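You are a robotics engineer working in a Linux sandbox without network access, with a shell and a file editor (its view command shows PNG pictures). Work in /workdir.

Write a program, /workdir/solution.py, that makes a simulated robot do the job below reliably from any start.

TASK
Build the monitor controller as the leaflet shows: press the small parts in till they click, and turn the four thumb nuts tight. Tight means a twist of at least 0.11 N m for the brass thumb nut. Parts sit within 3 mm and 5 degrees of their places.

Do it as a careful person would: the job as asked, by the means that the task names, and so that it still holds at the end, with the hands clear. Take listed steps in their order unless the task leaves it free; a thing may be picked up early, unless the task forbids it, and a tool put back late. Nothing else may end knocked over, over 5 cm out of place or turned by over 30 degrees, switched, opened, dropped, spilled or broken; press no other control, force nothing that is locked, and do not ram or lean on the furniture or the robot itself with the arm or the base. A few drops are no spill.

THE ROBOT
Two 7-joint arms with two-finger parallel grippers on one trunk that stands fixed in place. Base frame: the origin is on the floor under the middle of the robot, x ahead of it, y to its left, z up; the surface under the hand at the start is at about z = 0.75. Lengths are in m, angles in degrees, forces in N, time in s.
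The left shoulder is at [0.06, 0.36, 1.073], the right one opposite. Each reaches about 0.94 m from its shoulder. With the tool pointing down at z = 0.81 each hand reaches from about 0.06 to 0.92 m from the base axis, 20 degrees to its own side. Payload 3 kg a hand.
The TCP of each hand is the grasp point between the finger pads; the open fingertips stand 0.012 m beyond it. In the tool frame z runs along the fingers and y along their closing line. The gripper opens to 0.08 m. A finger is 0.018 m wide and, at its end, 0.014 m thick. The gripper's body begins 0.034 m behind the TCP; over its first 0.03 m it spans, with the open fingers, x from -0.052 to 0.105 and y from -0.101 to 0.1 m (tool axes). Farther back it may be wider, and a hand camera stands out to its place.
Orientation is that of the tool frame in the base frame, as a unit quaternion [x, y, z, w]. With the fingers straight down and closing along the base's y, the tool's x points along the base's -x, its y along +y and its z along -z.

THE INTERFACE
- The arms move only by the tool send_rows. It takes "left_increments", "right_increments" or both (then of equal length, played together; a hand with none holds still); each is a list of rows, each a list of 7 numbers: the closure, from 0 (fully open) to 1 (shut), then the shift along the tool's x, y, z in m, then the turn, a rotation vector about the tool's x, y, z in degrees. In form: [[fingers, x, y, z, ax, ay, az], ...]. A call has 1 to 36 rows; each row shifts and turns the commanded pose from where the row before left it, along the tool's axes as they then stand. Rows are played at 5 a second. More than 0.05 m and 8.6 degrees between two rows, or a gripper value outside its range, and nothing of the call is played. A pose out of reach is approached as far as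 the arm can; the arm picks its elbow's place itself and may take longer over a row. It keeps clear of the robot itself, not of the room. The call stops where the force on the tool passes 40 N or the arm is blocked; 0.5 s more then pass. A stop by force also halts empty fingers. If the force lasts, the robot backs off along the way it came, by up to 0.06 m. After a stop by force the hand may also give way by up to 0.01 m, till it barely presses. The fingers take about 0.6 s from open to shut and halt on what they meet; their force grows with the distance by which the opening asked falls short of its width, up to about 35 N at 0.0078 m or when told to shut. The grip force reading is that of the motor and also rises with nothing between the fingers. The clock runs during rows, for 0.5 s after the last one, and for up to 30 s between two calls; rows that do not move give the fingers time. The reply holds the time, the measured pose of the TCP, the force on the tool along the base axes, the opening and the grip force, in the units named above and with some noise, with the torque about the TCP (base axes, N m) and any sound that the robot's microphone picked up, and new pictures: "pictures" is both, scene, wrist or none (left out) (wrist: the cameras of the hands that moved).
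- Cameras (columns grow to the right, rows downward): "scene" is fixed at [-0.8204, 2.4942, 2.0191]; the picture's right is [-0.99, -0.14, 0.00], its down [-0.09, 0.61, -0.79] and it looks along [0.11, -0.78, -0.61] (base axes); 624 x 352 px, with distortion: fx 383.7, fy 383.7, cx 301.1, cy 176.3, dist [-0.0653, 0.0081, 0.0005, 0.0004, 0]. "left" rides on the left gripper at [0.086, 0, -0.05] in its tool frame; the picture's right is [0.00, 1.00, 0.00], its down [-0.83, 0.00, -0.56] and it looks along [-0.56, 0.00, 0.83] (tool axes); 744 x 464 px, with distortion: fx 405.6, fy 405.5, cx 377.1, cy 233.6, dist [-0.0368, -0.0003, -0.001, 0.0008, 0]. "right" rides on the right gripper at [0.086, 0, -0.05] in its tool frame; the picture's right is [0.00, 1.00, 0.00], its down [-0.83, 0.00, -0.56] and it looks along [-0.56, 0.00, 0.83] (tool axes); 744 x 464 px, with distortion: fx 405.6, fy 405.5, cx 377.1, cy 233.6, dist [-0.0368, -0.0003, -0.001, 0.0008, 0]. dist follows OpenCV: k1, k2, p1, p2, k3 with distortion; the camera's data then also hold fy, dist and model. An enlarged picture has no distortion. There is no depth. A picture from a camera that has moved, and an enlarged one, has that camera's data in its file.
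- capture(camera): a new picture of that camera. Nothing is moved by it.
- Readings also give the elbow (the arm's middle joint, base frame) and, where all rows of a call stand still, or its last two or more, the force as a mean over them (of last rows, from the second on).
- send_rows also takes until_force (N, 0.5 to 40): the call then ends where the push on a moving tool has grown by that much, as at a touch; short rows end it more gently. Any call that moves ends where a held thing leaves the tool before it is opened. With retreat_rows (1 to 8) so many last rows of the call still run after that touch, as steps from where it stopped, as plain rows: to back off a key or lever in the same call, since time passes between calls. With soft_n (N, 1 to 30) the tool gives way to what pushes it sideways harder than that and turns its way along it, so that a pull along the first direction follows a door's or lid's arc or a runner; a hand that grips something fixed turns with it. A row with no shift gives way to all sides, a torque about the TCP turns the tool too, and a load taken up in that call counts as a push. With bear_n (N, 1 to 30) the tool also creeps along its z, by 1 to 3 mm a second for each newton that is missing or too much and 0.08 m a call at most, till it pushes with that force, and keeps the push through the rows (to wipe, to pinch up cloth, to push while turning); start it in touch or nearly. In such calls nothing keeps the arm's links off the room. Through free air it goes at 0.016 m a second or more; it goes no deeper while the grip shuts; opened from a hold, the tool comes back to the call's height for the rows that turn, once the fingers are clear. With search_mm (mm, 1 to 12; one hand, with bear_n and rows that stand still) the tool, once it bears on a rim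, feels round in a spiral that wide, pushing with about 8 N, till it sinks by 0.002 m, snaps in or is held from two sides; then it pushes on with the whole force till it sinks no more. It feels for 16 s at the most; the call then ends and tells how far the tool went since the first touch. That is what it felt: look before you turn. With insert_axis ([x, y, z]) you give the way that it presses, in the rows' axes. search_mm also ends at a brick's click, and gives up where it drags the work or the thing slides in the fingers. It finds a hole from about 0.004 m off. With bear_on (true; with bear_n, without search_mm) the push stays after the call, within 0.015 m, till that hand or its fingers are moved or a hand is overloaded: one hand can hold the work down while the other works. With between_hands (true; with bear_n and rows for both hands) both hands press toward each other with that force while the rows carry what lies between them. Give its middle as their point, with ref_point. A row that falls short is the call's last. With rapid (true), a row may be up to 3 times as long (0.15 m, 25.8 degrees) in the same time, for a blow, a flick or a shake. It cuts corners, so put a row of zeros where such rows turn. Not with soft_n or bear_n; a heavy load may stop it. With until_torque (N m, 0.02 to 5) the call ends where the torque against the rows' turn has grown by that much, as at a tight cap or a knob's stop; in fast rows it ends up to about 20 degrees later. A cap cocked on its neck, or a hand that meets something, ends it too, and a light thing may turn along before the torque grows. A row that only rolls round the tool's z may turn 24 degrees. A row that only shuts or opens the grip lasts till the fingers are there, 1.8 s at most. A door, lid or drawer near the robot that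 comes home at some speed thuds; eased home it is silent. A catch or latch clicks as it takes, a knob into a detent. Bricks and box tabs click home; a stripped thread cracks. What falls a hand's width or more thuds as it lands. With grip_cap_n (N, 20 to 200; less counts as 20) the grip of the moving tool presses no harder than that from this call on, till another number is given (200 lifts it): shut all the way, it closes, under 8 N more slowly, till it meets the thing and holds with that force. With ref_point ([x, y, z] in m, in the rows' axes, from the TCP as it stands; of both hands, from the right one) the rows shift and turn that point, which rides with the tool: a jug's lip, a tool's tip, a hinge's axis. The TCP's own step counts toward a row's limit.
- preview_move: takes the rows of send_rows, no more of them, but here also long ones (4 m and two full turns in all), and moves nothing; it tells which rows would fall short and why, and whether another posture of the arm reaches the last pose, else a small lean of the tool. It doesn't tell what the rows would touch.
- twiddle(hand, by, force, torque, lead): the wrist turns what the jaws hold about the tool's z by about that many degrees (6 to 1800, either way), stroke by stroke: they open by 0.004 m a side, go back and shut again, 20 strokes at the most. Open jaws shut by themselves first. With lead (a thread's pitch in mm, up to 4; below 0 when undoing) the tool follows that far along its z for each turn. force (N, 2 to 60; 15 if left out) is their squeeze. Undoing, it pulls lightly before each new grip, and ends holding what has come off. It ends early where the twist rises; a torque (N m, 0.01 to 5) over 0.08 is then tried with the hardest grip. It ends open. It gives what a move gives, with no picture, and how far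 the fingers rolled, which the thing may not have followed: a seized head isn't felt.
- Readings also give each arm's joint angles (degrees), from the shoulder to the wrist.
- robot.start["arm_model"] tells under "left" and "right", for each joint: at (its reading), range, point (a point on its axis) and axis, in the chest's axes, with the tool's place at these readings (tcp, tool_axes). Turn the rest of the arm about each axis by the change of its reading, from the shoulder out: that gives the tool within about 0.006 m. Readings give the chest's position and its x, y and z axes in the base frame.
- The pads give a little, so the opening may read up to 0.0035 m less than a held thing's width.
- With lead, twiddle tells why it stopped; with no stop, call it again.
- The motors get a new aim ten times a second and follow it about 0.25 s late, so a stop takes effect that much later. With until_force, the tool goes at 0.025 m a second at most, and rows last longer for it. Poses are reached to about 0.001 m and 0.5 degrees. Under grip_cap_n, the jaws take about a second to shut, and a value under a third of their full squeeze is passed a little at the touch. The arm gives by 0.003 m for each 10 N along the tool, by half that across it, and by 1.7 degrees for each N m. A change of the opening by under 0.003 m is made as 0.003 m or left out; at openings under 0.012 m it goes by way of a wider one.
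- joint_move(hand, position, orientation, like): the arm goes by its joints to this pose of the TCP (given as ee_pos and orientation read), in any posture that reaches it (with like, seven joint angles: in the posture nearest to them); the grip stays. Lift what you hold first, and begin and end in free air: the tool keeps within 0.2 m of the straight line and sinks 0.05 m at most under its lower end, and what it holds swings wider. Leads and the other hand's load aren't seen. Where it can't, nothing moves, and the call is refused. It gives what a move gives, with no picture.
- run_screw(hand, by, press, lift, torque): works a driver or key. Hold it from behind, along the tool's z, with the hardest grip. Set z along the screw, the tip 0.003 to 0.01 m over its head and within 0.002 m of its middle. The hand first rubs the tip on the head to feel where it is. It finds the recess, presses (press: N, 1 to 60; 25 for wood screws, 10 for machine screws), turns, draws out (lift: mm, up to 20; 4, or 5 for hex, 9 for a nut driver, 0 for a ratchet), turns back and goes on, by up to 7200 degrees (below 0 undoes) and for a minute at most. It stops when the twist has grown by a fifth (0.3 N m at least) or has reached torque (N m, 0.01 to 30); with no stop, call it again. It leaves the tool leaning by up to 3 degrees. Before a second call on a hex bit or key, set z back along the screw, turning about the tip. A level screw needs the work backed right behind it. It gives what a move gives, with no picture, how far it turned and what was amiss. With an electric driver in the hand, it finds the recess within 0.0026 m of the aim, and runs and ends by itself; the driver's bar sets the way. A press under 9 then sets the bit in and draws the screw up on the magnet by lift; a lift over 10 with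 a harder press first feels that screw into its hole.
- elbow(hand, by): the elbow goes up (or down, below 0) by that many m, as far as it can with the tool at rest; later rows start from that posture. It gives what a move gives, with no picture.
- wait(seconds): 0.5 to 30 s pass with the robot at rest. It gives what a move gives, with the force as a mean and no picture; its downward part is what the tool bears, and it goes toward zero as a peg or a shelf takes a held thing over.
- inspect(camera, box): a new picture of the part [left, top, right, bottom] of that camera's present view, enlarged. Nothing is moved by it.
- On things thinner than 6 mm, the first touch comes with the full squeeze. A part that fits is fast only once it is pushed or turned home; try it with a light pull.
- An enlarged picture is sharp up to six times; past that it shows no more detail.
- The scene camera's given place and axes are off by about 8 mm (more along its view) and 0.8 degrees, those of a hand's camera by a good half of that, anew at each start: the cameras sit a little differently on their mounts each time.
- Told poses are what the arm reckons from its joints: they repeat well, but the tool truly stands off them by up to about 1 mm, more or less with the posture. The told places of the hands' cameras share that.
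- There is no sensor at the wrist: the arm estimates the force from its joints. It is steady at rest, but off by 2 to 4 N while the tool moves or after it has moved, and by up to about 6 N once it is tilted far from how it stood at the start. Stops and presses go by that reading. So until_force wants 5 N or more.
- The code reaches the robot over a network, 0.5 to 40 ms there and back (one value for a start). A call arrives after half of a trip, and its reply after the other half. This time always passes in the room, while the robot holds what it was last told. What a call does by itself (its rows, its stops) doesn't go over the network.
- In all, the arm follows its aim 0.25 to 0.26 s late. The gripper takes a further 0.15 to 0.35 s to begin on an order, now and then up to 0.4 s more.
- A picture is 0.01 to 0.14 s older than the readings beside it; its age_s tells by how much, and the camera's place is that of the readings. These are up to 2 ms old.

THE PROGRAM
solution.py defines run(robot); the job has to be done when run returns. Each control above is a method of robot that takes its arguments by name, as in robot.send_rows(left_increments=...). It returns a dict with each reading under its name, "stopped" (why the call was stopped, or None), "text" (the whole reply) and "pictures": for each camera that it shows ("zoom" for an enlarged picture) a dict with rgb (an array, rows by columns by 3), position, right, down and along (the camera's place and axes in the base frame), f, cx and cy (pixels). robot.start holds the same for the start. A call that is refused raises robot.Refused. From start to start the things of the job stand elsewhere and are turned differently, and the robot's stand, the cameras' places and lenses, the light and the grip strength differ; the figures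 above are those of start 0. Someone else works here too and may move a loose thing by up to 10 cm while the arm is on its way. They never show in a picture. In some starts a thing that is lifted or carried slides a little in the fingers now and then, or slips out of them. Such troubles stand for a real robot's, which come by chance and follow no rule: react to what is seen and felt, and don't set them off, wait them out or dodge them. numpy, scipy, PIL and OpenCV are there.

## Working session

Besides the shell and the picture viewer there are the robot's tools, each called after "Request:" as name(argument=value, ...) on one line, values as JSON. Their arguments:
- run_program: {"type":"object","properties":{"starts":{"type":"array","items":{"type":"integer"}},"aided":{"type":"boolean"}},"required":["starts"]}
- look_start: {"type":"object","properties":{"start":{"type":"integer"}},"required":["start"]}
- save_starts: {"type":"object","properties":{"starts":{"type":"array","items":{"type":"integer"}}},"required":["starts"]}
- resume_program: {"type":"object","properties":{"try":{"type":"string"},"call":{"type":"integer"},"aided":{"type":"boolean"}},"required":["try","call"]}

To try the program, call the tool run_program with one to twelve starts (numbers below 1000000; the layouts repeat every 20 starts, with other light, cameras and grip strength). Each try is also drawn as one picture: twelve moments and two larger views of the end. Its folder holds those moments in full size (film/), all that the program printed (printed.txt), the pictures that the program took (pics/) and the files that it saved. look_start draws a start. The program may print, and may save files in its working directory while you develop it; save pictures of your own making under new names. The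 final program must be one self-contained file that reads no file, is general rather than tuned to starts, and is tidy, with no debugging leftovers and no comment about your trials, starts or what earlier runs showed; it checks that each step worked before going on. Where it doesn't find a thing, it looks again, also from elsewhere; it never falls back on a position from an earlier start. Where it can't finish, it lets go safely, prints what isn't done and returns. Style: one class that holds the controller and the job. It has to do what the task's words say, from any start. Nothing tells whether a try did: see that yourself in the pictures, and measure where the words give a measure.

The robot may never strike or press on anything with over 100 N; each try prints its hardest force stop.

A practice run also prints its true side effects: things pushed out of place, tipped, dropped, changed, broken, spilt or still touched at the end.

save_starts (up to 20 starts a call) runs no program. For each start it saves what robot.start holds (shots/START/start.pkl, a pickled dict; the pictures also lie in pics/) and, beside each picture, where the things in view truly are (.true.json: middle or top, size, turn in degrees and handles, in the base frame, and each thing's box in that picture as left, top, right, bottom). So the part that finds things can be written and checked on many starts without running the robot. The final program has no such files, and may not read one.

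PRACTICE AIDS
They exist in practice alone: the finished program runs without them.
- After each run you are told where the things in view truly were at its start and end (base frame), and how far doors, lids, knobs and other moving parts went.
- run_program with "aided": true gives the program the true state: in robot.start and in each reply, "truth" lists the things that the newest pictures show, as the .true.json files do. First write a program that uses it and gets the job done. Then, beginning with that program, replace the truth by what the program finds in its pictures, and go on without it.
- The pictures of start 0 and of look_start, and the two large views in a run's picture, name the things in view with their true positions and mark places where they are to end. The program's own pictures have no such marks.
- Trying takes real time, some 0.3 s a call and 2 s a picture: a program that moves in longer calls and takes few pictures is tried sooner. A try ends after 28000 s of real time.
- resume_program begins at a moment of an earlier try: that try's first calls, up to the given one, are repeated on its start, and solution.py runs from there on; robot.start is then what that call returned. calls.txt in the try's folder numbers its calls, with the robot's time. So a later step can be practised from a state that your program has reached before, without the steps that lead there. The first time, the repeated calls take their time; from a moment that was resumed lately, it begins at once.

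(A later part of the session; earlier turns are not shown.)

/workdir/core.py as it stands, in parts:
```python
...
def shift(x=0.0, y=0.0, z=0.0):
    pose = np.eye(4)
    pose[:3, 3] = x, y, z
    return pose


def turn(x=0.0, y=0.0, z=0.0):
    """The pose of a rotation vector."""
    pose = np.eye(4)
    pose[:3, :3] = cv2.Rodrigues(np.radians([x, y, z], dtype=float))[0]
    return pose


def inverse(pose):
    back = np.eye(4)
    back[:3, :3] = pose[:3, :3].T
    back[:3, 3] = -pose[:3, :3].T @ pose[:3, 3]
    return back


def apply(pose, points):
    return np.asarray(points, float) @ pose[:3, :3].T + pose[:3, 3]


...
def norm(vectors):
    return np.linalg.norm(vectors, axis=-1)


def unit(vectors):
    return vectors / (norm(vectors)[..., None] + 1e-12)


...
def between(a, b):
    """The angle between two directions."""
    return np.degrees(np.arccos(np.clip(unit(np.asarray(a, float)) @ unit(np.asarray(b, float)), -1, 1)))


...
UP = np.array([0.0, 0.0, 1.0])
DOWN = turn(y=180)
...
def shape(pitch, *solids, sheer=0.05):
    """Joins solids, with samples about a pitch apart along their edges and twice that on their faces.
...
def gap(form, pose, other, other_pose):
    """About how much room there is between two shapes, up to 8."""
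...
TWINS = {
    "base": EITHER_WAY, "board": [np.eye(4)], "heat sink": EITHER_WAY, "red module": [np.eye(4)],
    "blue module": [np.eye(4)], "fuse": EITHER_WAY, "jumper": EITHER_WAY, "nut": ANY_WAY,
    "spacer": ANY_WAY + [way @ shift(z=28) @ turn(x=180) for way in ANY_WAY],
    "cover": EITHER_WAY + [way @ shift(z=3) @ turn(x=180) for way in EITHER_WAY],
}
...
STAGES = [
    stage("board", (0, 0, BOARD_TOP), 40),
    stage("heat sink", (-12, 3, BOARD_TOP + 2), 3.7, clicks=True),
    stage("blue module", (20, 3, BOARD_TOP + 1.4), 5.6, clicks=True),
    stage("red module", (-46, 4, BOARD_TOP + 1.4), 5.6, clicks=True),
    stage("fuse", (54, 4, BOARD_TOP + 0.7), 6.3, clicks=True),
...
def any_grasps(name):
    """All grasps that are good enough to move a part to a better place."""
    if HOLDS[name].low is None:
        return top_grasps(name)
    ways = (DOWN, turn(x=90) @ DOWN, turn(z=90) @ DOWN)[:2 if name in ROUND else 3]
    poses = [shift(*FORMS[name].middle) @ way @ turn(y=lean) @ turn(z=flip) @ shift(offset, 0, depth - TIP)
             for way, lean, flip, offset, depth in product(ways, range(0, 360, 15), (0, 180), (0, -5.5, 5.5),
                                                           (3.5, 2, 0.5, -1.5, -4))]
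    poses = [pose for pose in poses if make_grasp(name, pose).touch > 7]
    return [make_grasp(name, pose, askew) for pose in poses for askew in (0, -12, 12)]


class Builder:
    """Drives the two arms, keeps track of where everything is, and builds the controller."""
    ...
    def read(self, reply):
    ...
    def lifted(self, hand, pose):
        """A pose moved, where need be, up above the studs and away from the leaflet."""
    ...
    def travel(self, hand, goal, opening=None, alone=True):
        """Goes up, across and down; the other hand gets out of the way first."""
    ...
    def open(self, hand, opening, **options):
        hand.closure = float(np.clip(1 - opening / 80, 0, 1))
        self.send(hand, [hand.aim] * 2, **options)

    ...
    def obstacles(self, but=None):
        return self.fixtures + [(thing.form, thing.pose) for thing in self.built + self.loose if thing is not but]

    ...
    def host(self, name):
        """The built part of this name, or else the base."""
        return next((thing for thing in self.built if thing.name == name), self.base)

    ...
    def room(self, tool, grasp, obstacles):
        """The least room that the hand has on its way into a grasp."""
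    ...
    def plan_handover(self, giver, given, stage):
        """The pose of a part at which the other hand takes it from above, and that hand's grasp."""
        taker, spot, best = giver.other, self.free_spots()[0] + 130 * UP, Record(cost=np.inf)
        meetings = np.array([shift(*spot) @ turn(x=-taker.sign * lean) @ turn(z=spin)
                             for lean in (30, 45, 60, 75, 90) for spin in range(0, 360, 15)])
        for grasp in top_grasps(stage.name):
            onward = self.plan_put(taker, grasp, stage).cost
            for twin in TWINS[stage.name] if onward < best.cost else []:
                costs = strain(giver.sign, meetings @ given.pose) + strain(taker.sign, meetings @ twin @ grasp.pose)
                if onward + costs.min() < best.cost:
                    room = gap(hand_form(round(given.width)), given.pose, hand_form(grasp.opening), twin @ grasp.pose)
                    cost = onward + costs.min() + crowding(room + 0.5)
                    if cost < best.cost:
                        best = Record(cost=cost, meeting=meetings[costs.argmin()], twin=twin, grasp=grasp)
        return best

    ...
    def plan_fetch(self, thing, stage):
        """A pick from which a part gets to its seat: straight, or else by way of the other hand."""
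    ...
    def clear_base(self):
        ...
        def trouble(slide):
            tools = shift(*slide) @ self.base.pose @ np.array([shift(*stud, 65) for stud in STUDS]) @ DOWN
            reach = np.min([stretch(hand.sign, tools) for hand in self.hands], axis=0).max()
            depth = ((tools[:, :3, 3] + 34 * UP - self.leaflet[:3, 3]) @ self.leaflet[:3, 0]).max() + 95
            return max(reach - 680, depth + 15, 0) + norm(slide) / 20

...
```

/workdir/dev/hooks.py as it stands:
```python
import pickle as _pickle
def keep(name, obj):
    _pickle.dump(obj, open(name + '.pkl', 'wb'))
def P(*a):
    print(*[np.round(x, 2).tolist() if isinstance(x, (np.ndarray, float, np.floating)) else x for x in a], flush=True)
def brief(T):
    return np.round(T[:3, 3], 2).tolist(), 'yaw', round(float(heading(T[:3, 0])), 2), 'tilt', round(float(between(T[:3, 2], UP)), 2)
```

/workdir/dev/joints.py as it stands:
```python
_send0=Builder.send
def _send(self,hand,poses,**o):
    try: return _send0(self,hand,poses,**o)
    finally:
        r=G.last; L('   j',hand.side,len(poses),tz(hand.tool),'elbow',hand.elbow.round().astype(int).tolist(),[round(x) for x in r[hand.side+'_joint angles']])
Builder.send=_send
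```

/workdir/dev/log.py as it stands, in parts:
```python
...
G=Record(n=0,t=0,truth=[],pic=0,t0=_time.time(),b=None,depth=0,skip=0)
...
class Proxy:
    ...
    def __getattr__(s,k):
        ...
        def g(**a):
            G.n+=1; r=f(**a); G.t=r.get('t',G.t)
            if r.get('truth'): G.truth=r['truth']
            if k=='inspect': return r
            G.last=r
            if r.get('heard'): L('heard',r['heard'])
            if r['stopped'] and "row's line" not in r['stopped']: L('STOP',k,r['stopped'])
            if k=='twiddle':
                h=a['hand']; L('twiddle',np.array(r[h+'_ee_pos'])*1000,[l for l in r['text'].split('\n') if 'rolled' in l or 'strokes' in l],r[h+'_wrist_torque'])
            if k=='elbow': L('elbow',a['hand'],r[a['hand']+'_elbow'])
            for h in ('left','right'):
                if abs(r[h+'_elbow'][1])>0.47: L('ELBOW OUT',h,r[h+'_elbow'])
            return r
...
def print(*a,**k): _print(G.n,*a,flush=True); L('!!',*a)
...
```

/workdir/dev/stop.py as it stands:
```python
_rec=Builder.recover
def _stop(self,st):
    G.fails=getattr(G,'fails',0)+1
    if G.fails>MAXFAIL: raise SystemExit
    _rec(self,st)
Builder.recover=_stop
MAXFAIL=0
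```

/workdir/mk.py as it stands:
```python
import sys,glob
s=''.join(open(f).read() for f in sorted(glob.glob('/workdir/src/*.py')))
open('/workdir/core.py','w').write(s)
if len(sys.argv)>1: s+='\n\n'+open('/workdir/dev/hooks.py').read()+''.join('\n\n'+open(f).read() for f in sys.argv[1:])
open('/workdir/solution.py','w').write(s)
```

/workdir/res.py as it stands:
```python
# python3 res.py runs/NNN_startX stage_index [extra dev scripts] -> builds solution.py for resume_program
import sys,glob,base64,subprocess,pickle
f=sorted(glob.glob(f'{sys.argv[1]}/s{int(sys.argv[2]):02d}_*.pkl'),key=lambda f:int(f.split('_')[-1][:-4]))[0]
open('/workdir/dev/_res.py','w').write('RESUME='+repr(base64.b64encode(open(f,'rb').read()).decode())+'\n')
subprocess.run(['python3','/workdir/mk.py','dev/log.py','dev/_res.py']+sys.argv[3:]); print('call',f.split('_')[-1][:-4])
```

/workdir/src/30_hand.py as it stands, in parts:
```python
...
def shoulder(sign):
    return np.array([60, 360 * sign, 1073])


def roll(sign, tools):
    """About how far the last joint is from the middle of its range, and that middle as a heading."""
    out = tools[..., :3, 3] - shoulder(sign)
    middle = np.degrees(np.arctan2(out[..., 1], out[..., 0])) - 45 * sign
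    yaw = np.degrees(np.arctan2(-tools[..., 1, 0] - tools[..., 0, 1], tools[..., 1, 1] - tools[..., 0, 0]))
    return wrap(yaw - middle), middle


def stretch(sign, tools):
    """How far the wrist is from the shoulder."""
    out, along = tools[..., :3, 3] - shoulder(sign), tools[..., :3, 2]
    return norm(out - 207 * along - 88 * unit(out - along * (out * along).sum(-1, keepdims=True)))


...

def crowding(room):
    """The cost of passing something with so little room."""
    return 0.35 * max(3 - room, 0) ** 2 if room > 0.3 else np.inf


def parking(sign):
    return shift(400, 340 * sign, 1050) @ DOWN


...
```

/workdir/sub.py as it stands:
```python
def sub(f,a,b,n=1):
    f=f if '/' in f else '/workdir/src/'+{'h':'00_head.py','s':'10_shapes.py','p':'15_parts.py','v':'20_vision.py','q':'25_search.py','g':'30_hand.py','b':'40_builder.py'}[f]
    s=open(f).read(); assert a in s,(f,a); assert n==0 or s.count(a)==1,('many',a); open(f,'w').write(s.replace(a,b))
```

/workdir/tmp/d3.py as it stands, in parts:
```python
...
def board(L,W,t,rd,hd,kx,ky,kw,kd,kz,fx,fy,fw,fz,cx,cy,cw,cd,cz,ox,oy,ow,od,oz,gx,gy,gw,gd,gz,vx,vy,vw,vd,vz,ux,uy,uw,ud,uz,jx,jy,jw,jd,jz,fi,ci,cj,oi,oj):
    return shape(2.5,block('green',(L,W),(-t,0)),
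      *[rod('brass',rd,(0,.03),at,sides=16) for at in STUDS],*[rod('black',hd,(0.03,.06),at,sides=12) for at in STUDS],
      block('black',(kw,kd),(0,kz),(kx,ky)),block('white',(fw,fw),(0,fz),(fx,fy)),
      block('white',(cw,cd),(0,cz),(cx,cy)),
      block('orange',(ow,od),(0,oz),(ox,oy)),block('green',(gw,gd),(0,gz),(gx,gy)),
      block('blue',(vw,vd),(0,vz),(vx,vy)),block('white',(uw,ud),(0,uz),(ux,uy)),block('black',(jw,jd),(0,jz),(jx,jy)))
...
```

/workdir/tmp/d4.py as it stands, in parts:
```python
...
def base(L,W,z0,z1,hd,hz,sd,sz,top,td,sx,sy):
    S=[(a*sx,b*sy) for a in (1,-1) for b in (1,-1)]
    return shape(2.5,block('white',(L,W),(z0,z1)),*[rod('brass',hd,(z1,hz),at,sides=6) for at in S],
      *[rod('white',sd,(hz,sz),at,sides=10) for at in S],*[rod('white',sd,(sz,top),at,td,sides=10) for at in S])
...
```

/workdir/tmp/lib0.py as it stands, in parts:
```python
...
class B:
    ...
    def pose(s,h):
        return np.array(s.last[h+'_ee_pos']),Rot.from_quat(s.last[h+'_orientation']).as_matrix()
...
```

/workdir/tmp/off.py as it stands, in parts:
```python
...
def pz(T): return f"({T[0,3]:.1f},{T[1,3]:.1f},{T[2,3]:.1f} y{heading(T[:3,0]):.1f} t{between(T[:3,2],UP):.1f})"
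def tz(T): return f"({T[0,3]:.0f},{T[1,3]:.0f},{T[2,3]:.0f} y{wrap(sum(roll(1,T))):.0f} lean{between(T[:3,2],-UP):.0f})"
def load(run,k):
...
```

View /workdir/runs/031_start7/film.png

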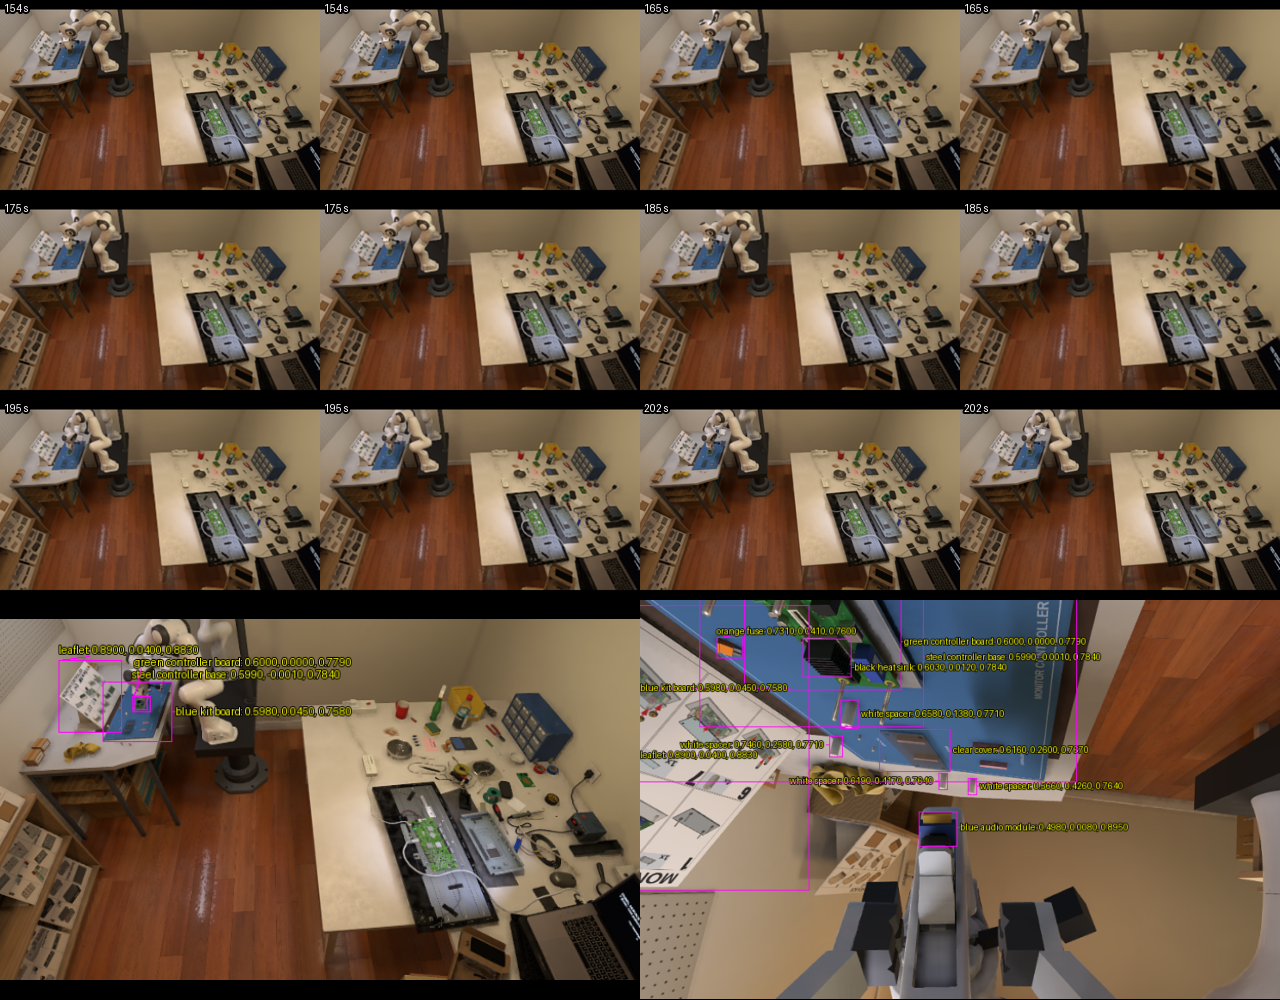

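```bash
cd /workdir && cat tmp/off.py tmp/a.py; python3 - <<'EOF'
import pickle
s=pickle.load(open('/workdir/shots/7/start.pkl','rb'))
for h in ('left','right'):
    m=s['arm_model'][h]
    print(m if not isinstance(m,dict) else {k:(v if k!='joints' else [(j['range'],j['axis']) for j in v]) for k,v in m.items()})
EOF
```

```text
import sys,glob,pickle,time; sys.path.insert(0,'/workdir')
from core import *
np.set_printoptions(precision=2,suppress=True)
def pz(T): return f"({T[0,3]:.1f},{T[1,3]:.1f},{T[2,3]:.1f} y{heading(T[:3,0]):.1f} t{between(T[:3,2],UP):.1f})"
def tz(T): return f"({T[0,3]:.0f},{T[1,3]:.0f},{T[2,3]:.0f} y{wrap(sum(roll(1,T))):.0f} lean{between(T[:3,2],-UP):.0f})"
def load(run,k):
    S=pickle.load(open(sorted(glob.glob(f'/workdir/runs/{run}*/s{k:02d}_*.pkl'))[0],'rb'))
    b=Builder(Record(start=pickle.load(open('/workdir/shots/0/start.pkl','rb'))))
    for h,x in zip(b.hands,S['hands']): h.aim,h.mount,h.gain,h.closure=x['aim'],x['mount'],x['gain'],x['closure']
    mk=lambda t:Record(form=FORMS[t['name']],**t)
    b.built=[mk(t) for t in S['built']]; b.base=b.built[0]; b.loose=[mk(t) for t in S['loose']]; b.mat,b.leaflet,b.surveys=S['mat'],S['leaflet'],S['surveys']
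    b.fixtures=[(MAT_FORM,shift(z=-1.5)@b.mat),(LEAFLET_FORM,b.leaflet),*[(f,b.mat) for f in MAT_FITTINGS]]
    return b
from off import *
b=load(sys.argv[1],int(sys.argv[2]))
for st in STAGES[len(b.built)-1:]:
    t0=time.time(); seat=b.base.pose@st.seat
    ts=[t for t in b.loose if t.name==st.name]
    if not ts: print(st.name,'missing'); continue
    th=min(ts,key=lambda t:norm((t.pose-seat)[:3,3])); p=b.plan_fetch(th,st)
    if p.cost==np.inf:
        p=b.plan_pick(th,any_grasps(th.name)); p.straight='RELOC'
    print(st.name,pz(th.pose),round(p.cost,1),p.straight,*((p.hand.side,tz(p.tool),p.grasp.touch) if p.cost<np.inf else ()),round(time.time()-t0,1),'s')
    b.loose=[t for t in b.loose if t is not th]; th.seat=st.seat; th.pose=seat; b.built.append(th)
{'at': [6.09, -7.89, 6.24, 130.37, 1.01, 57.49, 11.74], 'range': [[-164.0, 164.0], [-99.0, 99.0], [-164.0, 164.0], [6.0, 174.0], [-164.0, 164.0], [-33.0, 179.0], [-209.0, 119.0]], 'point': [[0.06, 0.36, 0.0], [0.06, 0.36, 0.0], [0.0168, 0.3646, 0.313], [0.0967, 0.3471, 0.3243], [0.4568, 0.2708, 0.1874], [0.4568, 0.2708, 0.1874], [0.543, 0.2529, 0.0804]], 'axis': [[0.0, 0.0, -1.0], [0.1062, 0.9943, 0.0], [0.1366, -0.0146, -0.9905], [0.2126, 0.977, 0.0149], [-0.8256, 0.1715, 0.5375], [0.2033, 0.9791, 0.0], [0.0001, 0.0, 1.0]], 'slides': [False, False, False, False, False, False, False], 'tcp': [0.543, 0.2529, -0.0196], 'tool_axes': [[-1.0, -0.0001, 0.0001], [-0.0001, 1.0, 0.0], [-0.0001, 0.0, -1.0]]}
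{'at': [5.58, 3.38, 5.25, 124.27, -0.26, 52.53, 10.96], 'range': [[-164.0, 164.0], [-99.0, 99.0], [-164.0, 164.0], [6.0, 174.0], [-164.0, 164.0], [-33.0, 179.0], [-209.0, 119.0]], 'point': [[0.06, -0.36, 0.0], [0.06, -0.36, 0.0], [0.0786, -0.3582, 0.3155], [0.1594, -0.3427, 0.3106], [0.5074, -0.2753, 0.1414], [0.5074, -0.2753, 0.1414], [0.5935, -0.2584, 0.0342]], 'axis': [[0.0, 0.0, 1.0], [-0.0972, 0.9953, 0.0], [0.0587, 0.0057, 0.9983], [-0.1877, 0.9822, 0.0054], [0.7771, 0.1519, -0.6107], [-0.1905, 0.9817, 0.0017], [-0.0032, 0.0011, -1.0]], 'slides': [False, False, False, False, False, False, False], 'tcp': [0.5931, -0.2582, -0.0658], 'tool_axes': [[-1.0, -0.0005, 0.0032], [-0.0005, 1.0, 0.0011], [-0.0032, 0.0011, -1.0]]}
```

```bash
cd /workdir && python3 - <<'EOF'
from sub import sub
import re
s=open('src/30_hand.py').read()
a=s.index('def stretch('); b=s.index('def crowding(')
s=s[:a]+'''def posture(sign, tools):
    """With the elbow up: the wrist's distance from the shoulder, and its bend along and across the arm."""
    out, along = tools[..., :3, 3] - shoulder(sign), tools[..., :3, 2]
    wrist = out - 207 * along - 88 * unit(out - along * (out * along).sum(-1, keepdims=True))
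    reach, level = norm(wrist), unit(wrist * [1, 1, 0])
    forearm = np.arcsin(wrist[..., 2] / reach) - np.arccos(np.minimum((reach + 47600 / reach) / 785.6, 1))
    bend = 78 + np.degrees(forearm - np.arctan2((along * level).sum(-1), -along[..., 2]))
    return reach, bend, np.degrees(np.arcsin((along * np.cross(UP, level)).sum(-1)))


def strain(sign, tools):
    """How awkward poses are for an arm; infinite where it may not reach them.

    A straight wrist can't lean sideways: the elbow would swing out instead.
    """
    along, rolled = tools[..., :3, 2], roll(sign, tools)[0]
    reach, bend, across = posture(sign, tools)
    rolled = np.maximum(abs(rolled), abs(rolled + 65 * np.arctan2(across, np.maximum(bend, 0) + 10)))
    straight = np.minimum(abs(across), 36) - bend
    lean = np.degrees(np.arccos(np.clip(-along[..., 2], -1, 1)))
    apart = norm(tools[..., :2, 3] - 150 * along[..., :2] - parking(-sign)[:2, 3])
    cost = ((lean / 40) ** 2 + (rolled / 150) ** 2 + (rolled / 140) ** 8 + np.maximum(reach - 620, 0) ** 2 / 4000
            + np.maximum(straight + 5, 0) ** 2 / 150 + np.maximum(330 - apart, 0) / 60)
    return np.where((reach < 702) & (reach > 230) & (rolled < 158) & (straight < 15) & (bend < 140) & (lean < 95)
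                    & (apart > 250), cost, np.inf)


'''+s[b:]
open('src/30_hand.py','w').write(s)
sub('b','np.min([stretch(hand.sign, tools) for hand in self.hands], axis=0)','np.min([posture(hand.sign, tools)[0] for hand in self.hands], axis=0)')
sub('b','''        meetings = np.array([shift(*spot) @ turn(x=-taker.sign * lean) @ turn(z=spin)
                             for lean in (30, 45, 60, 75, 90) for spin in range(0, 360, 15)])''','''        meetings = np.array([shift(*spot) @ turn(y=inward) @ turn(x=-taker.sign * lean) @ turn(z=spin)
                             for inward, lean, spin in product((0, 15, 30), (30, 45, 60, 75, 90), range(0, 360, 15))])''')
EOF
python3 mk.py; cd tmp; cat > b.py <<'EOF'
from off import *
b=load(sys.argv[1],int(sys.argv[2]))
for st in STAGES[2:6]:
    t0=time.time(); seat=b.base.pose@st.seat
    th=[t for t in b.loose if t.name==st.name][0]; p=b.plan_fetch(th,st)
    print(st.name,pz(th.pose),round(p.cost,1),p.straight,*((p.hand.side,tz(p.tool),p.grasp.touch) if p.cost<np.inf else ()),round(time.time()-t0,1),'s')
    if p.cost<np.inf and not p.straight:
        q=b.plan_handover(p.hand,p.grasp,st)
        for h,T in ((p.hand,q.meeting@p.grasp.pose),(p.hand.other,q.meeting@q.twin@q.grasp.pose)):
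            print('   ',h.side,tz(T),T[:3,2],np.array(posture(h.sign,T)),strain(h.sign,T))
    b.loose=[t for t in b.loose if t is not th]; th.seat=st.seat; th.pose=seat; b.built.append(th)
EOF
python3 b.py 028 3; python3 a.py 028 3
```

```text
blue module (622.9,-134.6,759.6 y-18.8 t90.0) 6.8 False right (624,-131,769 y71 lean0) 24 0.2 s
    right (503,-4,895 y77 lean52) [-0.35  0.71 -0.61] [471.66  35.44  52.01] 2.0184287056731707
    left (508,18,903 y13 lean52) [-0.35 -0.71 -0.61] [470.12  38.55 -51.79] 2.191987300839375
red module (504.5,-261.6,759.6 y154.3 t90.0) inf False 0.0 s
fuse (724.1,47.9,759.9 y44.5 t90.0) 8.6 False left (725,47,770 y-46 lean0) 16 0.3 s
    left (502,6,894 y-77 lean52) [-0.35 -0.71 -0.61] [470.28  35.31 -51.99] 2.029319194155158
    right (512,-17,899 y-13 lean52) [-0.35  0.71 -0.61] [474.5   38.37  51.8 ] 2.1966845872096847
jumper (489.5,-175.4,761.2 y28.6 t90.0) inf False 0.1 s
blue module (622.9,-134.6,759.6 y-18.8 t90.0) 6.8 False right (624,-131,769 y71 lean0) 24 0.2 s
red module (504.5,-261.6,759.6 y154.3 t90.0) 1.1 RELOC right (500,-271,770 y64 lean0) 36 1.8 s
fuse (724.1,47.9,759.9 y44.5 t90.0) 8.6 False left (725,47,770 y-46 lean0) 16 0.3 s
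jumper (489.5,-175.4,761.2 y28.6 t90.0) inf RELOC 2.0 s
spacer (658.8,138.1,755.6 y5.1 t0.5) 4.4 True left (659,138,783 y-70 lean0) 14 0.1 s
spacer (746.4,258.2,756.7 y-8.7 t0.1) 4.5 True left (746,258,784 y-54 lean0) 14 0.0 s
spacer (619.2,417.2,749.7 y-3.3 t0.0) 4.6 True left (619,417,777 y-33 lean0) 14 0.1 s
spacer (566.1,426.6,749.7 y-11.2 t0.0) 5.1 True left (566,427,781 y-41 lean0) 12 0.2 s
cover (616.0,259.9,765.0 y90.0 t0.1) 2.1 True left (616,260,776 y-90 lean0) 36 0.1 s
nut (535.5,-199.2,756.8 y-4.8 t0.0) 2.9 True right (535,-199,774 y70 lean0) 24 0.0 s
nut (755.1,-153.8,756.8 y1.0 t0.1) 3.0 True right (755,-154,774 y46 lean0) 24 0.0 s
nut (643.3,-195.0,756.8 y-3.0 t0.0) 2.9 True right (643,-195,774 y57 lean0) 24 0.0 s
nut (690.3,-265.8,756.8 y-2.9 t0.0) 2.9 True right (690,-266,774 y57 lean0) 24 0.0 s
```

```bash
cd /workdir && ls runs/027_start7/*.jpg | head -5; ls runs/028_start7/*.jpg | head; cd tmp; cat > c.py <<'EOF'
from off import *
b=load(sys.argv[1],int(sys.argv[2])); name=sys.argv[3]
th=[t for t in b.loose if t.name==name][0]
print(pz(th.pose),apply(inverse(b.mat),apply(th.pose,th.form.middle)),th.pose[:3,:3])
for f,p in b.obstacles(th): print(round(gap(th.form,th.pose,f,p),1),end=' ')
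print()
poses=th.pose@np.array(TWINS[name]); out=[]
for g in any_grasps(name):
    for T in poses@g.approach:
        c=min(strain(h.sign,T) for h in b.hands)
        if between(T[:3,2],-UP)<50: out.append((b.room(T,g,b.obstacles(th)),c,tz(T),g.touch,g.opening))
for o in sorted(out,reverse=True)[:12]: print(o)
EOF
python3 c.py 028 3 jumper
```

```text
runs/027_start7/o0024_stock0.jpg
runs/027_start7/o0024_stock4.jpg
runs/027_start7/o0028_work.jpg
runs/027_start7/o0032_study_board.jpg
runs/027_start7/o0036_take_board.jpg
runs/028_start7/o0062_study_heatsink.jpg
runs/028_start7/o0066_take_heatsink.jpg
runs/028_start7/o0071_sight_load_heatsink.jpg
runs/028_start7/o0074_sight_load_heatsink.jpg
runs/028_start7/o0075_work.jpg
runs/028_start7/o0078_sight_load_heatsink.jpg
runs/028_start7/o0079_work.jpg
runs/028_start7/o0102_study_bluemodule.jpg
runs/028_start7/o0106_take_bluemodule.jpg
runs/028_start7/o0111_sight_load_bluemodule.jpg
(489.5,-175.4,761.2 y28.6 t90.0) [-103.97 -229.92    4.2 ] [[ 0.88 -0.    0.48]
 [ 0.48 -0.   -0.88]
 [ 0.    1.   -0.  ]]
1.5 8 8 -0.6 8 8 8 8 8 8 8 8 8 8 8 8 8 8 8 8 8 
(np.float64(0.9948577116201687), array(inf), '(494,-187,775 y115 lean32)', np.int64(15), 19)
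(np.float64(0.9948577116201687), array(inf), '(494,-187,775 y-65 lean32)', np.int64(15), 19)
(np.float64(0.9948577116200976), array(inf), '(494,-187,775 y115 lean32)', np.int64(15), 19)
(np.float64(0.9948577116200976), array(inf), '(494,-187,775 y-65 lean32)', np.int64(15), 19)
(np.float64(0.8842752901284214), array(inf), '(496,-190,774 y-66 lean46)', np.int64(21), 19)
(np.float64(0.8842744383097809), array(inf), '(496,-190,774 y-66 lean46)', np.int64(21), 19)
(np.float64(0.853374946633803), array(inf), '(491,-187,773 y-151 lean45)', np.int64(17), 28)
(np.float64(0.8533749466337746), array(inf), '(491,-187,773 y-151 lean45)', np.int64(17), 28)
(np.float64(0.4961891041402602), array(inf), '(497,-193,775 y115 lean32)', np.int64(17), 19)
(np.float64(0.4961891041402602), array(inf), '(497,-193,775 y-65 lean32)', np.int64(17), 19)
(np.float64(0.49618910414025663), array(inf), '(497,-193,775 y115 lean32)', np.int64(17), 19)
(np.float64(0.49618910414025663), array(inf), '(497,-193,775 y-65 lean32)', np.int64(17), 19)
```

```bash
cd /workdir && python3 - <<'EOF'
import cv2,numpy as np
im=cv2.imread('runs/027_start7/o0024_stock4.jpg'); print(im.shape)
w=im.shape[1]//4
cv2.imwrite('tmp/v.png',np.hstack([cv2.resize(im[100:400,k*w+150:k*w+600],None,fx=1.6,fy=1.6) for k in (0,1)]))
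EOF
```

```text
(462, 2976, 3)
```

View /workdir/tmp/v.png

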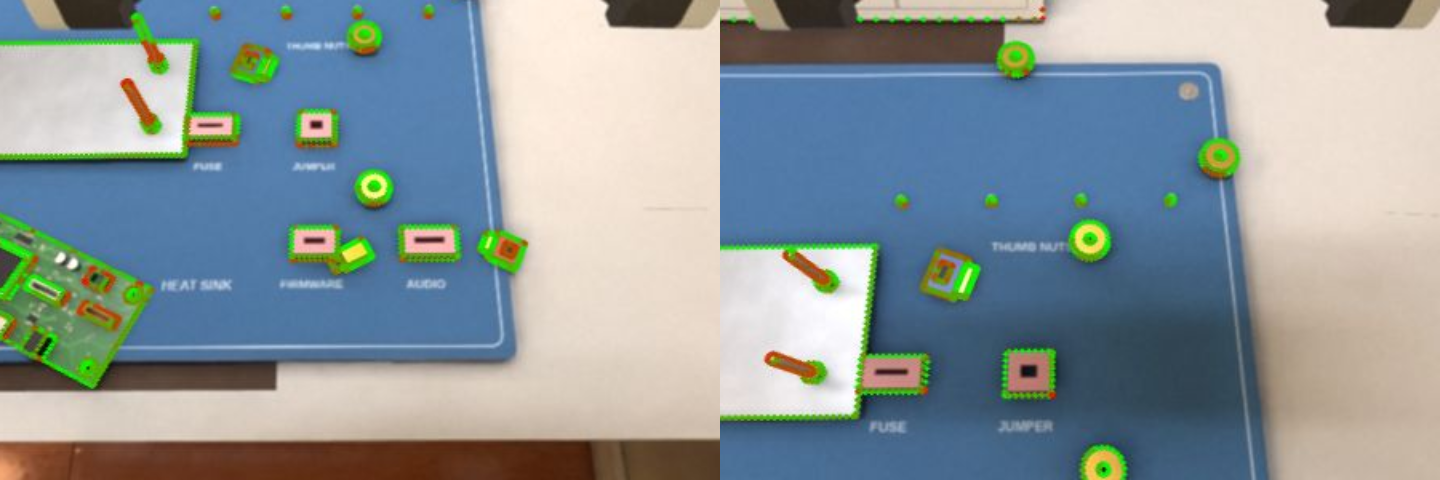

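```bash
cd /workdir && python3 - <<'EOF'
from sub import sub
sub('g','''product(ways, range(0, 360, 15), (0, 180), (0, -5.5, 5.5),
                                                           (3.5, 2, 0.5, -1.5, -4))]''','''product(
                 ways, range(0, 360, 15), (0, 180), (0, -5.5, 5.5, -10, 10, -13, 13), (3.5, 2, 0.5, -1.5, -4))]''')
sub('dev/log.py',"if abs(r[h+'_elbow'][1])>0.47:","if not -0.42<r[h+'_elbow'][1]<0.55:")
EOF
python3 mk.py; cd tmp; python3 c.py 028 3 jumper | tail -12; python3 a.py 028 3 | head -4; cd ..;  python3 res.py runs/028_start7 3 dev/stop.py dev/joints.py
```

```text
(np.float64(2.2246465800345643), array(1.17), '(501,-196,772 y-61 lean0)', np.int64(23), 17)
(np.float64(2.224646580034536), array(0.13), '(501,-196,772 y119 lean0)', np.int64(23), 17)
(np.float64(2.224646580034536), array(0.13), '(501,-196,772 y119 lean0)', np.int64(23), 17)
(np.float64(2.2246465800345074), array(1.17), '(501,-196,772 y-61 lean0)', np.int64(23), 17)
(np.float64(2.2246465800345074), array(1.17), '(501,-196,774 y-61 lean0)', np.int64(11), 17)
(np.float64(2.224646580034479), array(0.13), '(501,-196,774 y119 lean0)', np.int64(11), 17)
(np.float64(2.224646580034479), array(0.13), '(501,-196,774 y119 lean0)', np.int64(11), 17)
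(np.float64(2.2246465800344506), array(1.17), '(501,-196,774 y-61 lean0)', np.int64(11), 17)
(np.float64(2.222535293380778), array(1.17), '(501,-196,771 y-61 lean0)', np.int64(30), 17)
(np.float64(2.2225352933807496), array(0.13), '(501,-196,771 y119 lean0)', np.int64(30), 17)
(np.float64(2.2225352933807496), array(0.13), '(501,-196,771 y119 lean0)', np.int64(30), 17)
(np.float64(2.222535293380721), array(1.17), '(501,-196,771 y-61 lean0)', np.int64(30), 17)
blue module (622.9,-134.6,759.6 y-18.8 t90.0) 6.8 False right (624,-131,769 y71 lean0) 24 0.2 s
red module (504.5,-261.6,759.6 y154.3 t90.0) 1.1 RELOC right (500,-271,770 y64 lean0) 36 3.4 s
fuse (724.1,47.9,759.9 y44.5 t90.0) 8.6 False left (725,47,770 y-46 lean0) 16 0.3 s
jumper (489.5,-175.4,761.2 y28.6 t90.0) 1.4 RELOC right (501,-196,769 y119 lean0) 36 3.1 s
call 95
```

Request:
resume_program(try="runs/028_start7", call=95, aided=true)

```text
start 7: the program ran to its end; ended at 454 s after 217 calls; force stops 0; side effects: ct fuse is still touched; picture: runs/032_start7/film.png
truly, at the start (base frame, m): steel controller base middle [0.599, -0.001, 0.784], turned -90.0 degrees; green controller board middle [0.481, 0.002, 0.764], turned -115.0 degrees; white spacer middle [0.619, 0.417, 0.764], turned -129.0 degrees; white spacer middle [0.566, 0.426, 0.764], turned -112.0 degrees; white spacer middle [0.746, 0.258, 0.771], turned 70.0 degrees; white spacer middle [0.658, 0.138, 0.771], turned 43.0 degrees; clear cover middle [0.616, 0.26, 0.767], turned -90.0 degrees; black heat sink middle [0.486, 0.115, 0.766], turned 43.0 degrees; blue audio module middle [0.626, -0.124, 0.76], turned 161.0 degrees; orange fuse middle [0.731, 0.041, 0.76], turned 43.0 degrees; brass thumb nut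 middle [0.755, -0.154, 0.763], turned 131.0 degrees; brass thumb nut middle [0.535, -0.199, 0.763], turned 12.0 degrees; brass thumb nut middle [0.643, -0.195, 0.763], turned -15.0 degrees; brass thumb nut middle [0.69, -0.266, 0.763], turned -117.0 degrees; blue kit board middle [0.598, 0.045, 0.758], turned -90.0 degrees
truly, at the end (base frame, m): steel controller base middle [0.6, -0.001, 0.784], turned -90.0 degrees; green controller board middle [0.599, 0.0, 0.782], turned -90.0 degrees; white spacer middle [0.619, 0.417, 0.764], turned -129.0 degrees; white spacer middle [0.566, 0.426, 0.764], turned -112.0 degrees; white spacer middle [0.746, 0.258, 0.771], turned 70.0 degrees; white spacer middle [0.658, 0.138, 0.771], turned 43.0 degrees; clear cover middle [0.616, 0.26, 0.767], turned -90.0 degrees; black heat sink middle [0.602, 0.012, 0.787], turned 90.0 degrees; red firmware module middle [0.604, 0.047, 0.787], turned 91.0 degrees; blue audio module middle [0.602, -0.02, 0.79], turned 90.0 degrees; orange fuse middle [0.603, -0.052, 0.795], turned 90.0 degrees; blue kit board middle [0.598, 0.045, 0.758], turned -90.0 degrees; leaflet middle [0.89, 0.04, 0.883], turned -90.0 degrees
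312 Trouble with the fuse: the fuse doesn't go in
 312 END built 4 of 15 sim 453.6 real 479
```

```bash
cd /workdir && grep -v '    j ' runs/032_start7/log.txt | cut -c1-190; grep '    j right' runs/032_start7/log.txt | awk -F'elbow' '{print $2}' | awk -F',' '{print $2}' | sort -n | head -3
```

```text
  95 ===== blue module 3 sim 0 real 1
 102 study blue module 0.64 (622.0,-135.3,760.9 y-19.0 t90.9) moved [0.0, -0.0, 0.0] [-0.0, 0.0, -0.0] truth[0.5, 1.1, -1.0] y161.0 t90
 102 take blue module right (623,-131,771 y71 lean1) cost 6.5 touch 24 room 2.8
 106 take blue module 0.65 (622.2,-136.1,760.8 y-18.9 t90.9) moved [0.2, -0.8, -0.1] [0.0, -0.0, 0.1] truth[0.3, 1.9, -0.8] y161.0 t90
 109   held 19.8 of 20.8 miss [-0.2, 0.0, -0.3]
 111 sight_load blue module 0.66 (622.0,-136.4,784.7 y-18.5 t90.3) moved [0.2, 0.0, 0.7] [-0.0, -0.3, -0.0] truth[0.6, 1.2, 0.1] y161.0 t90
 114 elbow right [0.2649, -0.329, 1.3251]
 115 sight_load blue module 0.62 (498.3,0.5,887.1 y-0.3 t52.3) moved [-0.1, 0.0, 0.1] [-0.0, -0.1, -0.0] truth[-0.3, 1.1, -0.9] y179.0 t53
 121 hand_over blue module 0.51 (497.9,1.1,886.7 y-0.3 t51.9) moved [-0.7, 0.9, -0.5] [0.4, 0.0, -0.2] truth[0.1, -0.5, -0.5] y179.0 t53
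 127 insert left width 4.9
 133 sight_load blue module 0.43 (537.9,-21.5,832.6 y-89.2 t0.4) moved [0.0, -0.2, -0.1] [-0.0, 0.5, -0.1] truth[0.4, -0.5, -0.4] y91.0 t1
 134 work board 0.63 (600.2,-0.6,756.7 y-89.7 t0.1) moved [0.3, 0.6, 0.1] [0.0, -0.0, -0.2] truth[-0.3, 0.6, 0.3] y-90.0 t0
 137 sight_load blue module 0.41 (603.5,-20.5,789.0 y-89.6 t0.1) moved [0.0, -0.1, -0.0] [0.0, 0.0, -0.1] truth[-0.2, -0.5, -0.8] y90.0 t0
 138 work board 0.67 (600.3,-0.6,756.6 y-89.8 t0.0) moved [-0.1, 0.0, -0.1] [0.0, -0.1, -0.0] truth[-0.3, 0.6, 0.4] y-90.0 t0
 140 feel insert touch left [0.1, -0.4, 7.3] F [-3.4, -1.0, -0.1] h 5.8
 143 feel insert touch left [0.2, -0.6, 6.2] F [-1.2, 1.7, 0.6] h 4.7
 144 heard snap
 144 feel insert touch left [-0.1, 0.0, 11.9] F [-1.8, 0.6, 0.8] h 0.6
 145   in (604,-20,801 y-90 lean1) True
 146 ===== red module 4 sim 225.6 real 98
 150 elbow left [-0.0608, 0.3942, 1.3751]
 156 study red module 0.75 (503.9,-262.0,760.1 y154.2 t89.2) moved [-0.1, -0.1, 0.2] [-0.3, 0.5, -0.1] truth[-0.2, 0.7, -0.5] y-26.0 t90
 156 take red module right (497,-277,770 y64 lean1) cost 1.0 touch 36 room 2.8
 160 take red module 0.82 (504.1,-262.6,760.0 y154.2 t89.1) moved [0.2, -0.7, -0.1] [-0.1, -0.0, 0.0] truth[-0.4, 1.4, -0.4] y-26.0 t90
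 163   held 14.8 of 15.8 miss [-0.3, 0.0, 0.1]
 165 sight_load red module 0.69 (503.5,-262.8,783.8 y154.3 t89.5) moved [0.3, -0.0, 0.3] [0.0, -0.8, -0.1] truth[0.2, 1.5, -0.1] y-26.0 t90
 168 elbow right [0.254, -0.2841, 1.324]
 170 feel set_down touch left [-0.5, 0.5, 1.7] F [-1.3, -0.2, -0.1] 
 172 set down (498,-4,798 y90 lean1)
 179 study red module 0.77 (497.8,11.5,760.0 y179.9 t89.4) moved [-0.1, -0.1, 0.1] [-0.3, 0.1, -0.1] truth[0.3, 0.3, -0.4] y0.0 t90
 179 take red module left (498,8,770 y-90 lean1) cost 7.1 touch 24 room 2.4
 187 take red module 0.82 (497.7,12.2,759.9 y179.9 t89.7) moved [-0.0, 0.7, -0.1] [0.2, -0.0, 0.0] truth[0.3, -0.4, -0.3] y0.0 t90
 190   held 14.8 of 15.8 miss [-0.4, 0.0, 0.1]
 192 sight_load red module 0.64 (497.6,12.7,784.4 y179.8 t89.7) moved [-0.2, 0.1, -0.1] [0.0, -0.0, -0.2] truth[-0.6, 0.1, 0.3] y0.0 t90
 195 sight_load red module 0.59 (498.0,0.1,885.4 y-179.8 t52.5) moved [-0.0, 0.0, 0.0] [0.0, -0.0, -0.1] truth[0.1, 0.3, -0.2] y0.0 t53
 201 hand_over red module 0.57 (498.2,1.0,886.6 y-179.3 t53.2) moved [0.1, 0.6, 1.0] [1.1, -0.6, -0.1] truth[0.0, -0.3, -1.2] y0.0 t53
 207 insert right width 4.9
 213 sight_load red module 0.49 (538.3,45.0,831.8 y-89.7 t0.6) moved [-0.4, 0.0, -0.4] [-0.3, 0.2, 0.1] truth[-0.2, 0.9, 0.4] y90.0 t1
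 214 work board 0.62 (600.1,-0.3,756.2 y-89.7 t0.1) moved [-0.3, -0.1, -0.4] [-0.0, -0.0, 0.1] truth[-0.1, 0.2, 0.8] y-90.0 t0
 217 sight_load red module 0.46 (603.8,46.0,788.4 y-89.8 t0.4) moved [0.0, -0.0, 0.0] [-0.2, 0.2, 0.1] truth[-0.6, 0.9, -0.2] y90.0 t1
 218 work board 0.6 (600.6,-0.1,755.7 y-89.6 t0.0) moved [-0.2, 0.5, -0.5] [0.0, 0.0, 0.1] truth[-0.6, 0.1, 1.3] y-90.0 t0
 220 feel insert touch left [-0.2, -0.2, 8.4] F [0.8, -1.0, 1.8] h 6.9
 223 feel insert touch left [0.3, 0.1, 7.8] F [-1.2, -1.5, 2.3] h 6.3
 226 feel insert touch left [0.2, -0.0, 8.7] F [-0.5, 0.5, 0.7] h 7.2
 229 feel insert touch left [-0.2, -0.0, 8.4] F [0.5, -2.0, -0.5] h 6.9
 232 feel insert touch left [0.5, 0.3, 8.0] F [0.0, -1.1, 0.2] h 6.5
 235 feel insert touch left [-0.3, -0.2, 6.6] F [-0.6, 0.1, 0.3] h 5.1
 236 heard snap
 236 feel insert touch left [1.1, 1.2, 11.9] F [-1.4, -0.7, 0.5] h 1.0
 237   in (604,44,800 y91 lean1) True
 238 ===== fuse 5 sim 354.9 real 300
 244 elbow left [0.3301, 0.275, 1.2362]
 248 study fuse 0.68 (724.1,48.3,759.9 y43.5 t89.7) moved [-0.0, 0.0, 0.0] [-0.2, -0.1, -0.0] truth[0.4, -0.5, 0.0] y43.0 t87
 248 take fuse left (725,47,770 y-46 lean0) cost 8.6 touch 16 room 2.4
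 252 take fuse 0.73 (724.2,48.4,759.9 y43.6 t89.7) moved [0.0, 0.2, -0.0] [-0.1, -0.1, 0.1] truth[0.4, -0.7, 0.0] y43.0 t87
 255   held 17.7 of 18.9 miss [0.0, 0.0, -0.0]
 257 sight_load fuse 0.64 (724.0,48.8,784.5 y-136.5 t88.5) moved [0.0, 0.1, -0.0] [-0.1, -1.2, 0.1] truth[0.6, 0.0, 0.3] y43.0 t87
 260 elbow left [0.2688, 0.3349, 1.3229]
 261 sight_load fuse 0.53 (498.8,-0.9,887.5 y179.9 t52.3) moved [-0.1, -0.0, -0.1] [-0.0, 0.6, 0.1] truth[-0.0, -0.5, -0.2] y0.0 t51
 266 hand_over fuse 0.56 (499.0,-0.6,887.9 y-179.7 t52.5) moved [0.3, 0.0, 0.8] [0.3, -0.6, 0.2] truth[-0.2, -0.7, -0.6] y0.0 t51
 272 insert right width 4.9
 277 sight_load fuse 0.53 (540.0,-55.2,831.3 y90.5 t0.3) moved [0.1, 0.0, -0.0] [0.1, 0.1, -0.1] truth[0.1, 1.1, 0.3] y90.0 t2
 278 work board 0.6 (599.0,-1.0,755.6 y-90.1 t0.0) moved [0.9, -1.6, -0.1] [-0.0, 0.0, -0.5] truth[-0.0, 0.0, 1.4] y-90.0 t0
 281 sight_load fuse 0.53 (602.8,-55.5,787.5 y89.9 t1.1) moved [0.1, 0.0, 0.2] [0.1, 1.0, -0.0] truth[0.2, 1.3, 0.2] y90.0 t2
 282 work board 0.57 (599.1,-1.0,755.6 y-90.0 t0.1) moved [-0.0, 0.1, -0.0] [-0.0, 0.0, 0.0] truth[-0.1, -0.0, 1.4] y-90.0 t0
 284 feel insert touch left [0.3, 0.1, 7.9] F [-0.5, -0.3, -0.5] h 6.4
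 287 feel insert touch left [0.3, 0.1, 7.7] F [-0.5, -2.2, 0.5] h 6.2
 290 feel insert touch left [-0.1, -0.8, 7.8] F [-1.2, -2.2, 0.0] h 6.3
 293 feel insert touch left [0.7, 0.2, 7.8] F [-0.7, -1.4, 0.3] h 6.4
 296 feel insert touch left [0.2, 0.1, 7.6] F [2.1, -0.3, -1.6] h 6.0
 299 feel insert touch left [0.2, 0.4, 7.7] F [-0.8, -1.9, 1.0] h 6.1
 302 feel insert touch left [0.6, -0.5, 7.2] F [0.0, 0.0, 0.0] h 5.8
 305 feel insert touch left [0.7, -1.0, 7.4] F [-2.8, -4.3, 0.4] h 6.0
 308 feel insert touch left [0.4, 0.1, 7.6] F [-1.6, -1.3, 0.3] h 6.1
 311 feel insert touch left [0.2, 0.5, 8.4] F [-0.7, -1.0, 0.8] h 7.0
 312 !! Trouble with the fuse: the fuse doesn't go in
 312 END built 4 of 15 sim 453.6 real 479
 -407
 -407
 -405
```

```bash
cd /workdir && cat > dev/t3.py <<'EOF'
def _build(self):
    out=[]; board=self.host('board')
    for hand in self.hands:
        for yaw,h,lean in ((-90,45,0),(-90,110,0),(0,45,0),(0,110,12),(90,45,0),(90,110,0),(170*-hand.sign,60,0)):
            T=shift(*board.pose[:3,3])@shift(z=h+25)@turn(z=yaw)@turn(y=lean)@DOWN@shift(-h*0.3,0,0)
            if strain(hand.sign,T)==np.inf: continue
            self.travel(hand,self.lifted(hand,T),80)
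            pic=self.robot.inspect(camera=hand.side,box=[0,0,744,464])['pictures']['zoom']
            out.append((hand.side,pic,hand.tool,hand.mount,hand.gain))
    keep('views',dict(views=out,board=board.pose,truth=G.truth))
Builder.build=_build
EOF
python3 res.py runs/028_start7 3 dev/t3.py; grep -n "keep" mk.py | head -3
```

```text
call 95
```

Request:
resume_program(try="runs/028_start7", call=95, aided=true)

```text
start 7: the program ran to its end; ended at 210 s after 39 calls; force stops 0; side effects: none; picture: runs/033_start7/film.png
truly, at the start (base frame, m): steel controller base middle [0.599, -0.001, 0.784], turned -90.0 degrees; green controller board middle [0.481, 0.002, 0.764], turned -115.0 degrees; white spacer middle [0.619, 0.417, 0.764], turned -129.0 degrees; white spacer middle [0.566, 0.426, 0.764], turned -112.0 degrees; white spacer middle [0.746, 0.258, 0.771], turned 70.0 degrees; white spacer middle [0.658, 0.138, 0.771], turned 43.0 degrees; clear cover middle [0.616, 0.26, 0.767], turned -90.0 degrees; black heat sink middle [0.486, 0.115, 0.766], turned 43.0 degrees; blue audio module middle [0.626, -0.124, 0.76], turned 161.0 degrees; orange fuse middle [0.731, 0.041, 0.76], turned 43.0 degrees; brass thumb nut middle [0.755, -0.154, 0.763], turned 131.0 degrees; brass thumb nut middle [0.535, -0.199, 0.763], turned 12.0 degrees; brass thumb nut middle [0.643, -0.195, 0.763], turned -15.0 degrees; brass thumb nut middle [0.69, -0.266, 0.763], turned -117.0 degrees; blue kit board middle [0.598, 0.045, 0.758], turned -90.0 degrees
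truly, at the end (base frame, m): steel controller base middle [0.599, -0.001, 0.784], turned -90.0 degrees; green controller board middle [0.6, 0.0, 0.779], turned -90.0 degrees; white spacer middle [0.619, 0.417, 0.764], turned -129.0 degrees; white spacer middle [0.566, 0.426, 0.764], turned -112.0 degrees; white spacer middle [0.746, 0.258, 0.771], turned 70.0 degrees; white spacer middle [0.658, 0.138, 0.771], turned 43.0 degrees; clear cover middle [0.616, 0.26, 0.767], turned -90.0 degrees; black heat sink middle [0.603, 0.012, 0.784], turned 90.0 degrees; blue audio module middle [0.626, -0.124, 0.76], turned 161.0 degrees; orange fuse middle [0.731, 0.041, 0.76], turned 43.0 degrees; yellow voltage jumper middle [0.494, -0.185, 0.761], turned 29.0 degrees; blue kit board middle [0.598, 0.045, 0.758], turned -90.0 degrees; leaflet middle [0.89, 0.04, 0.883], turned -90.0 degrees
 134 END built 2 of 15 sim 209.8 real 53
```

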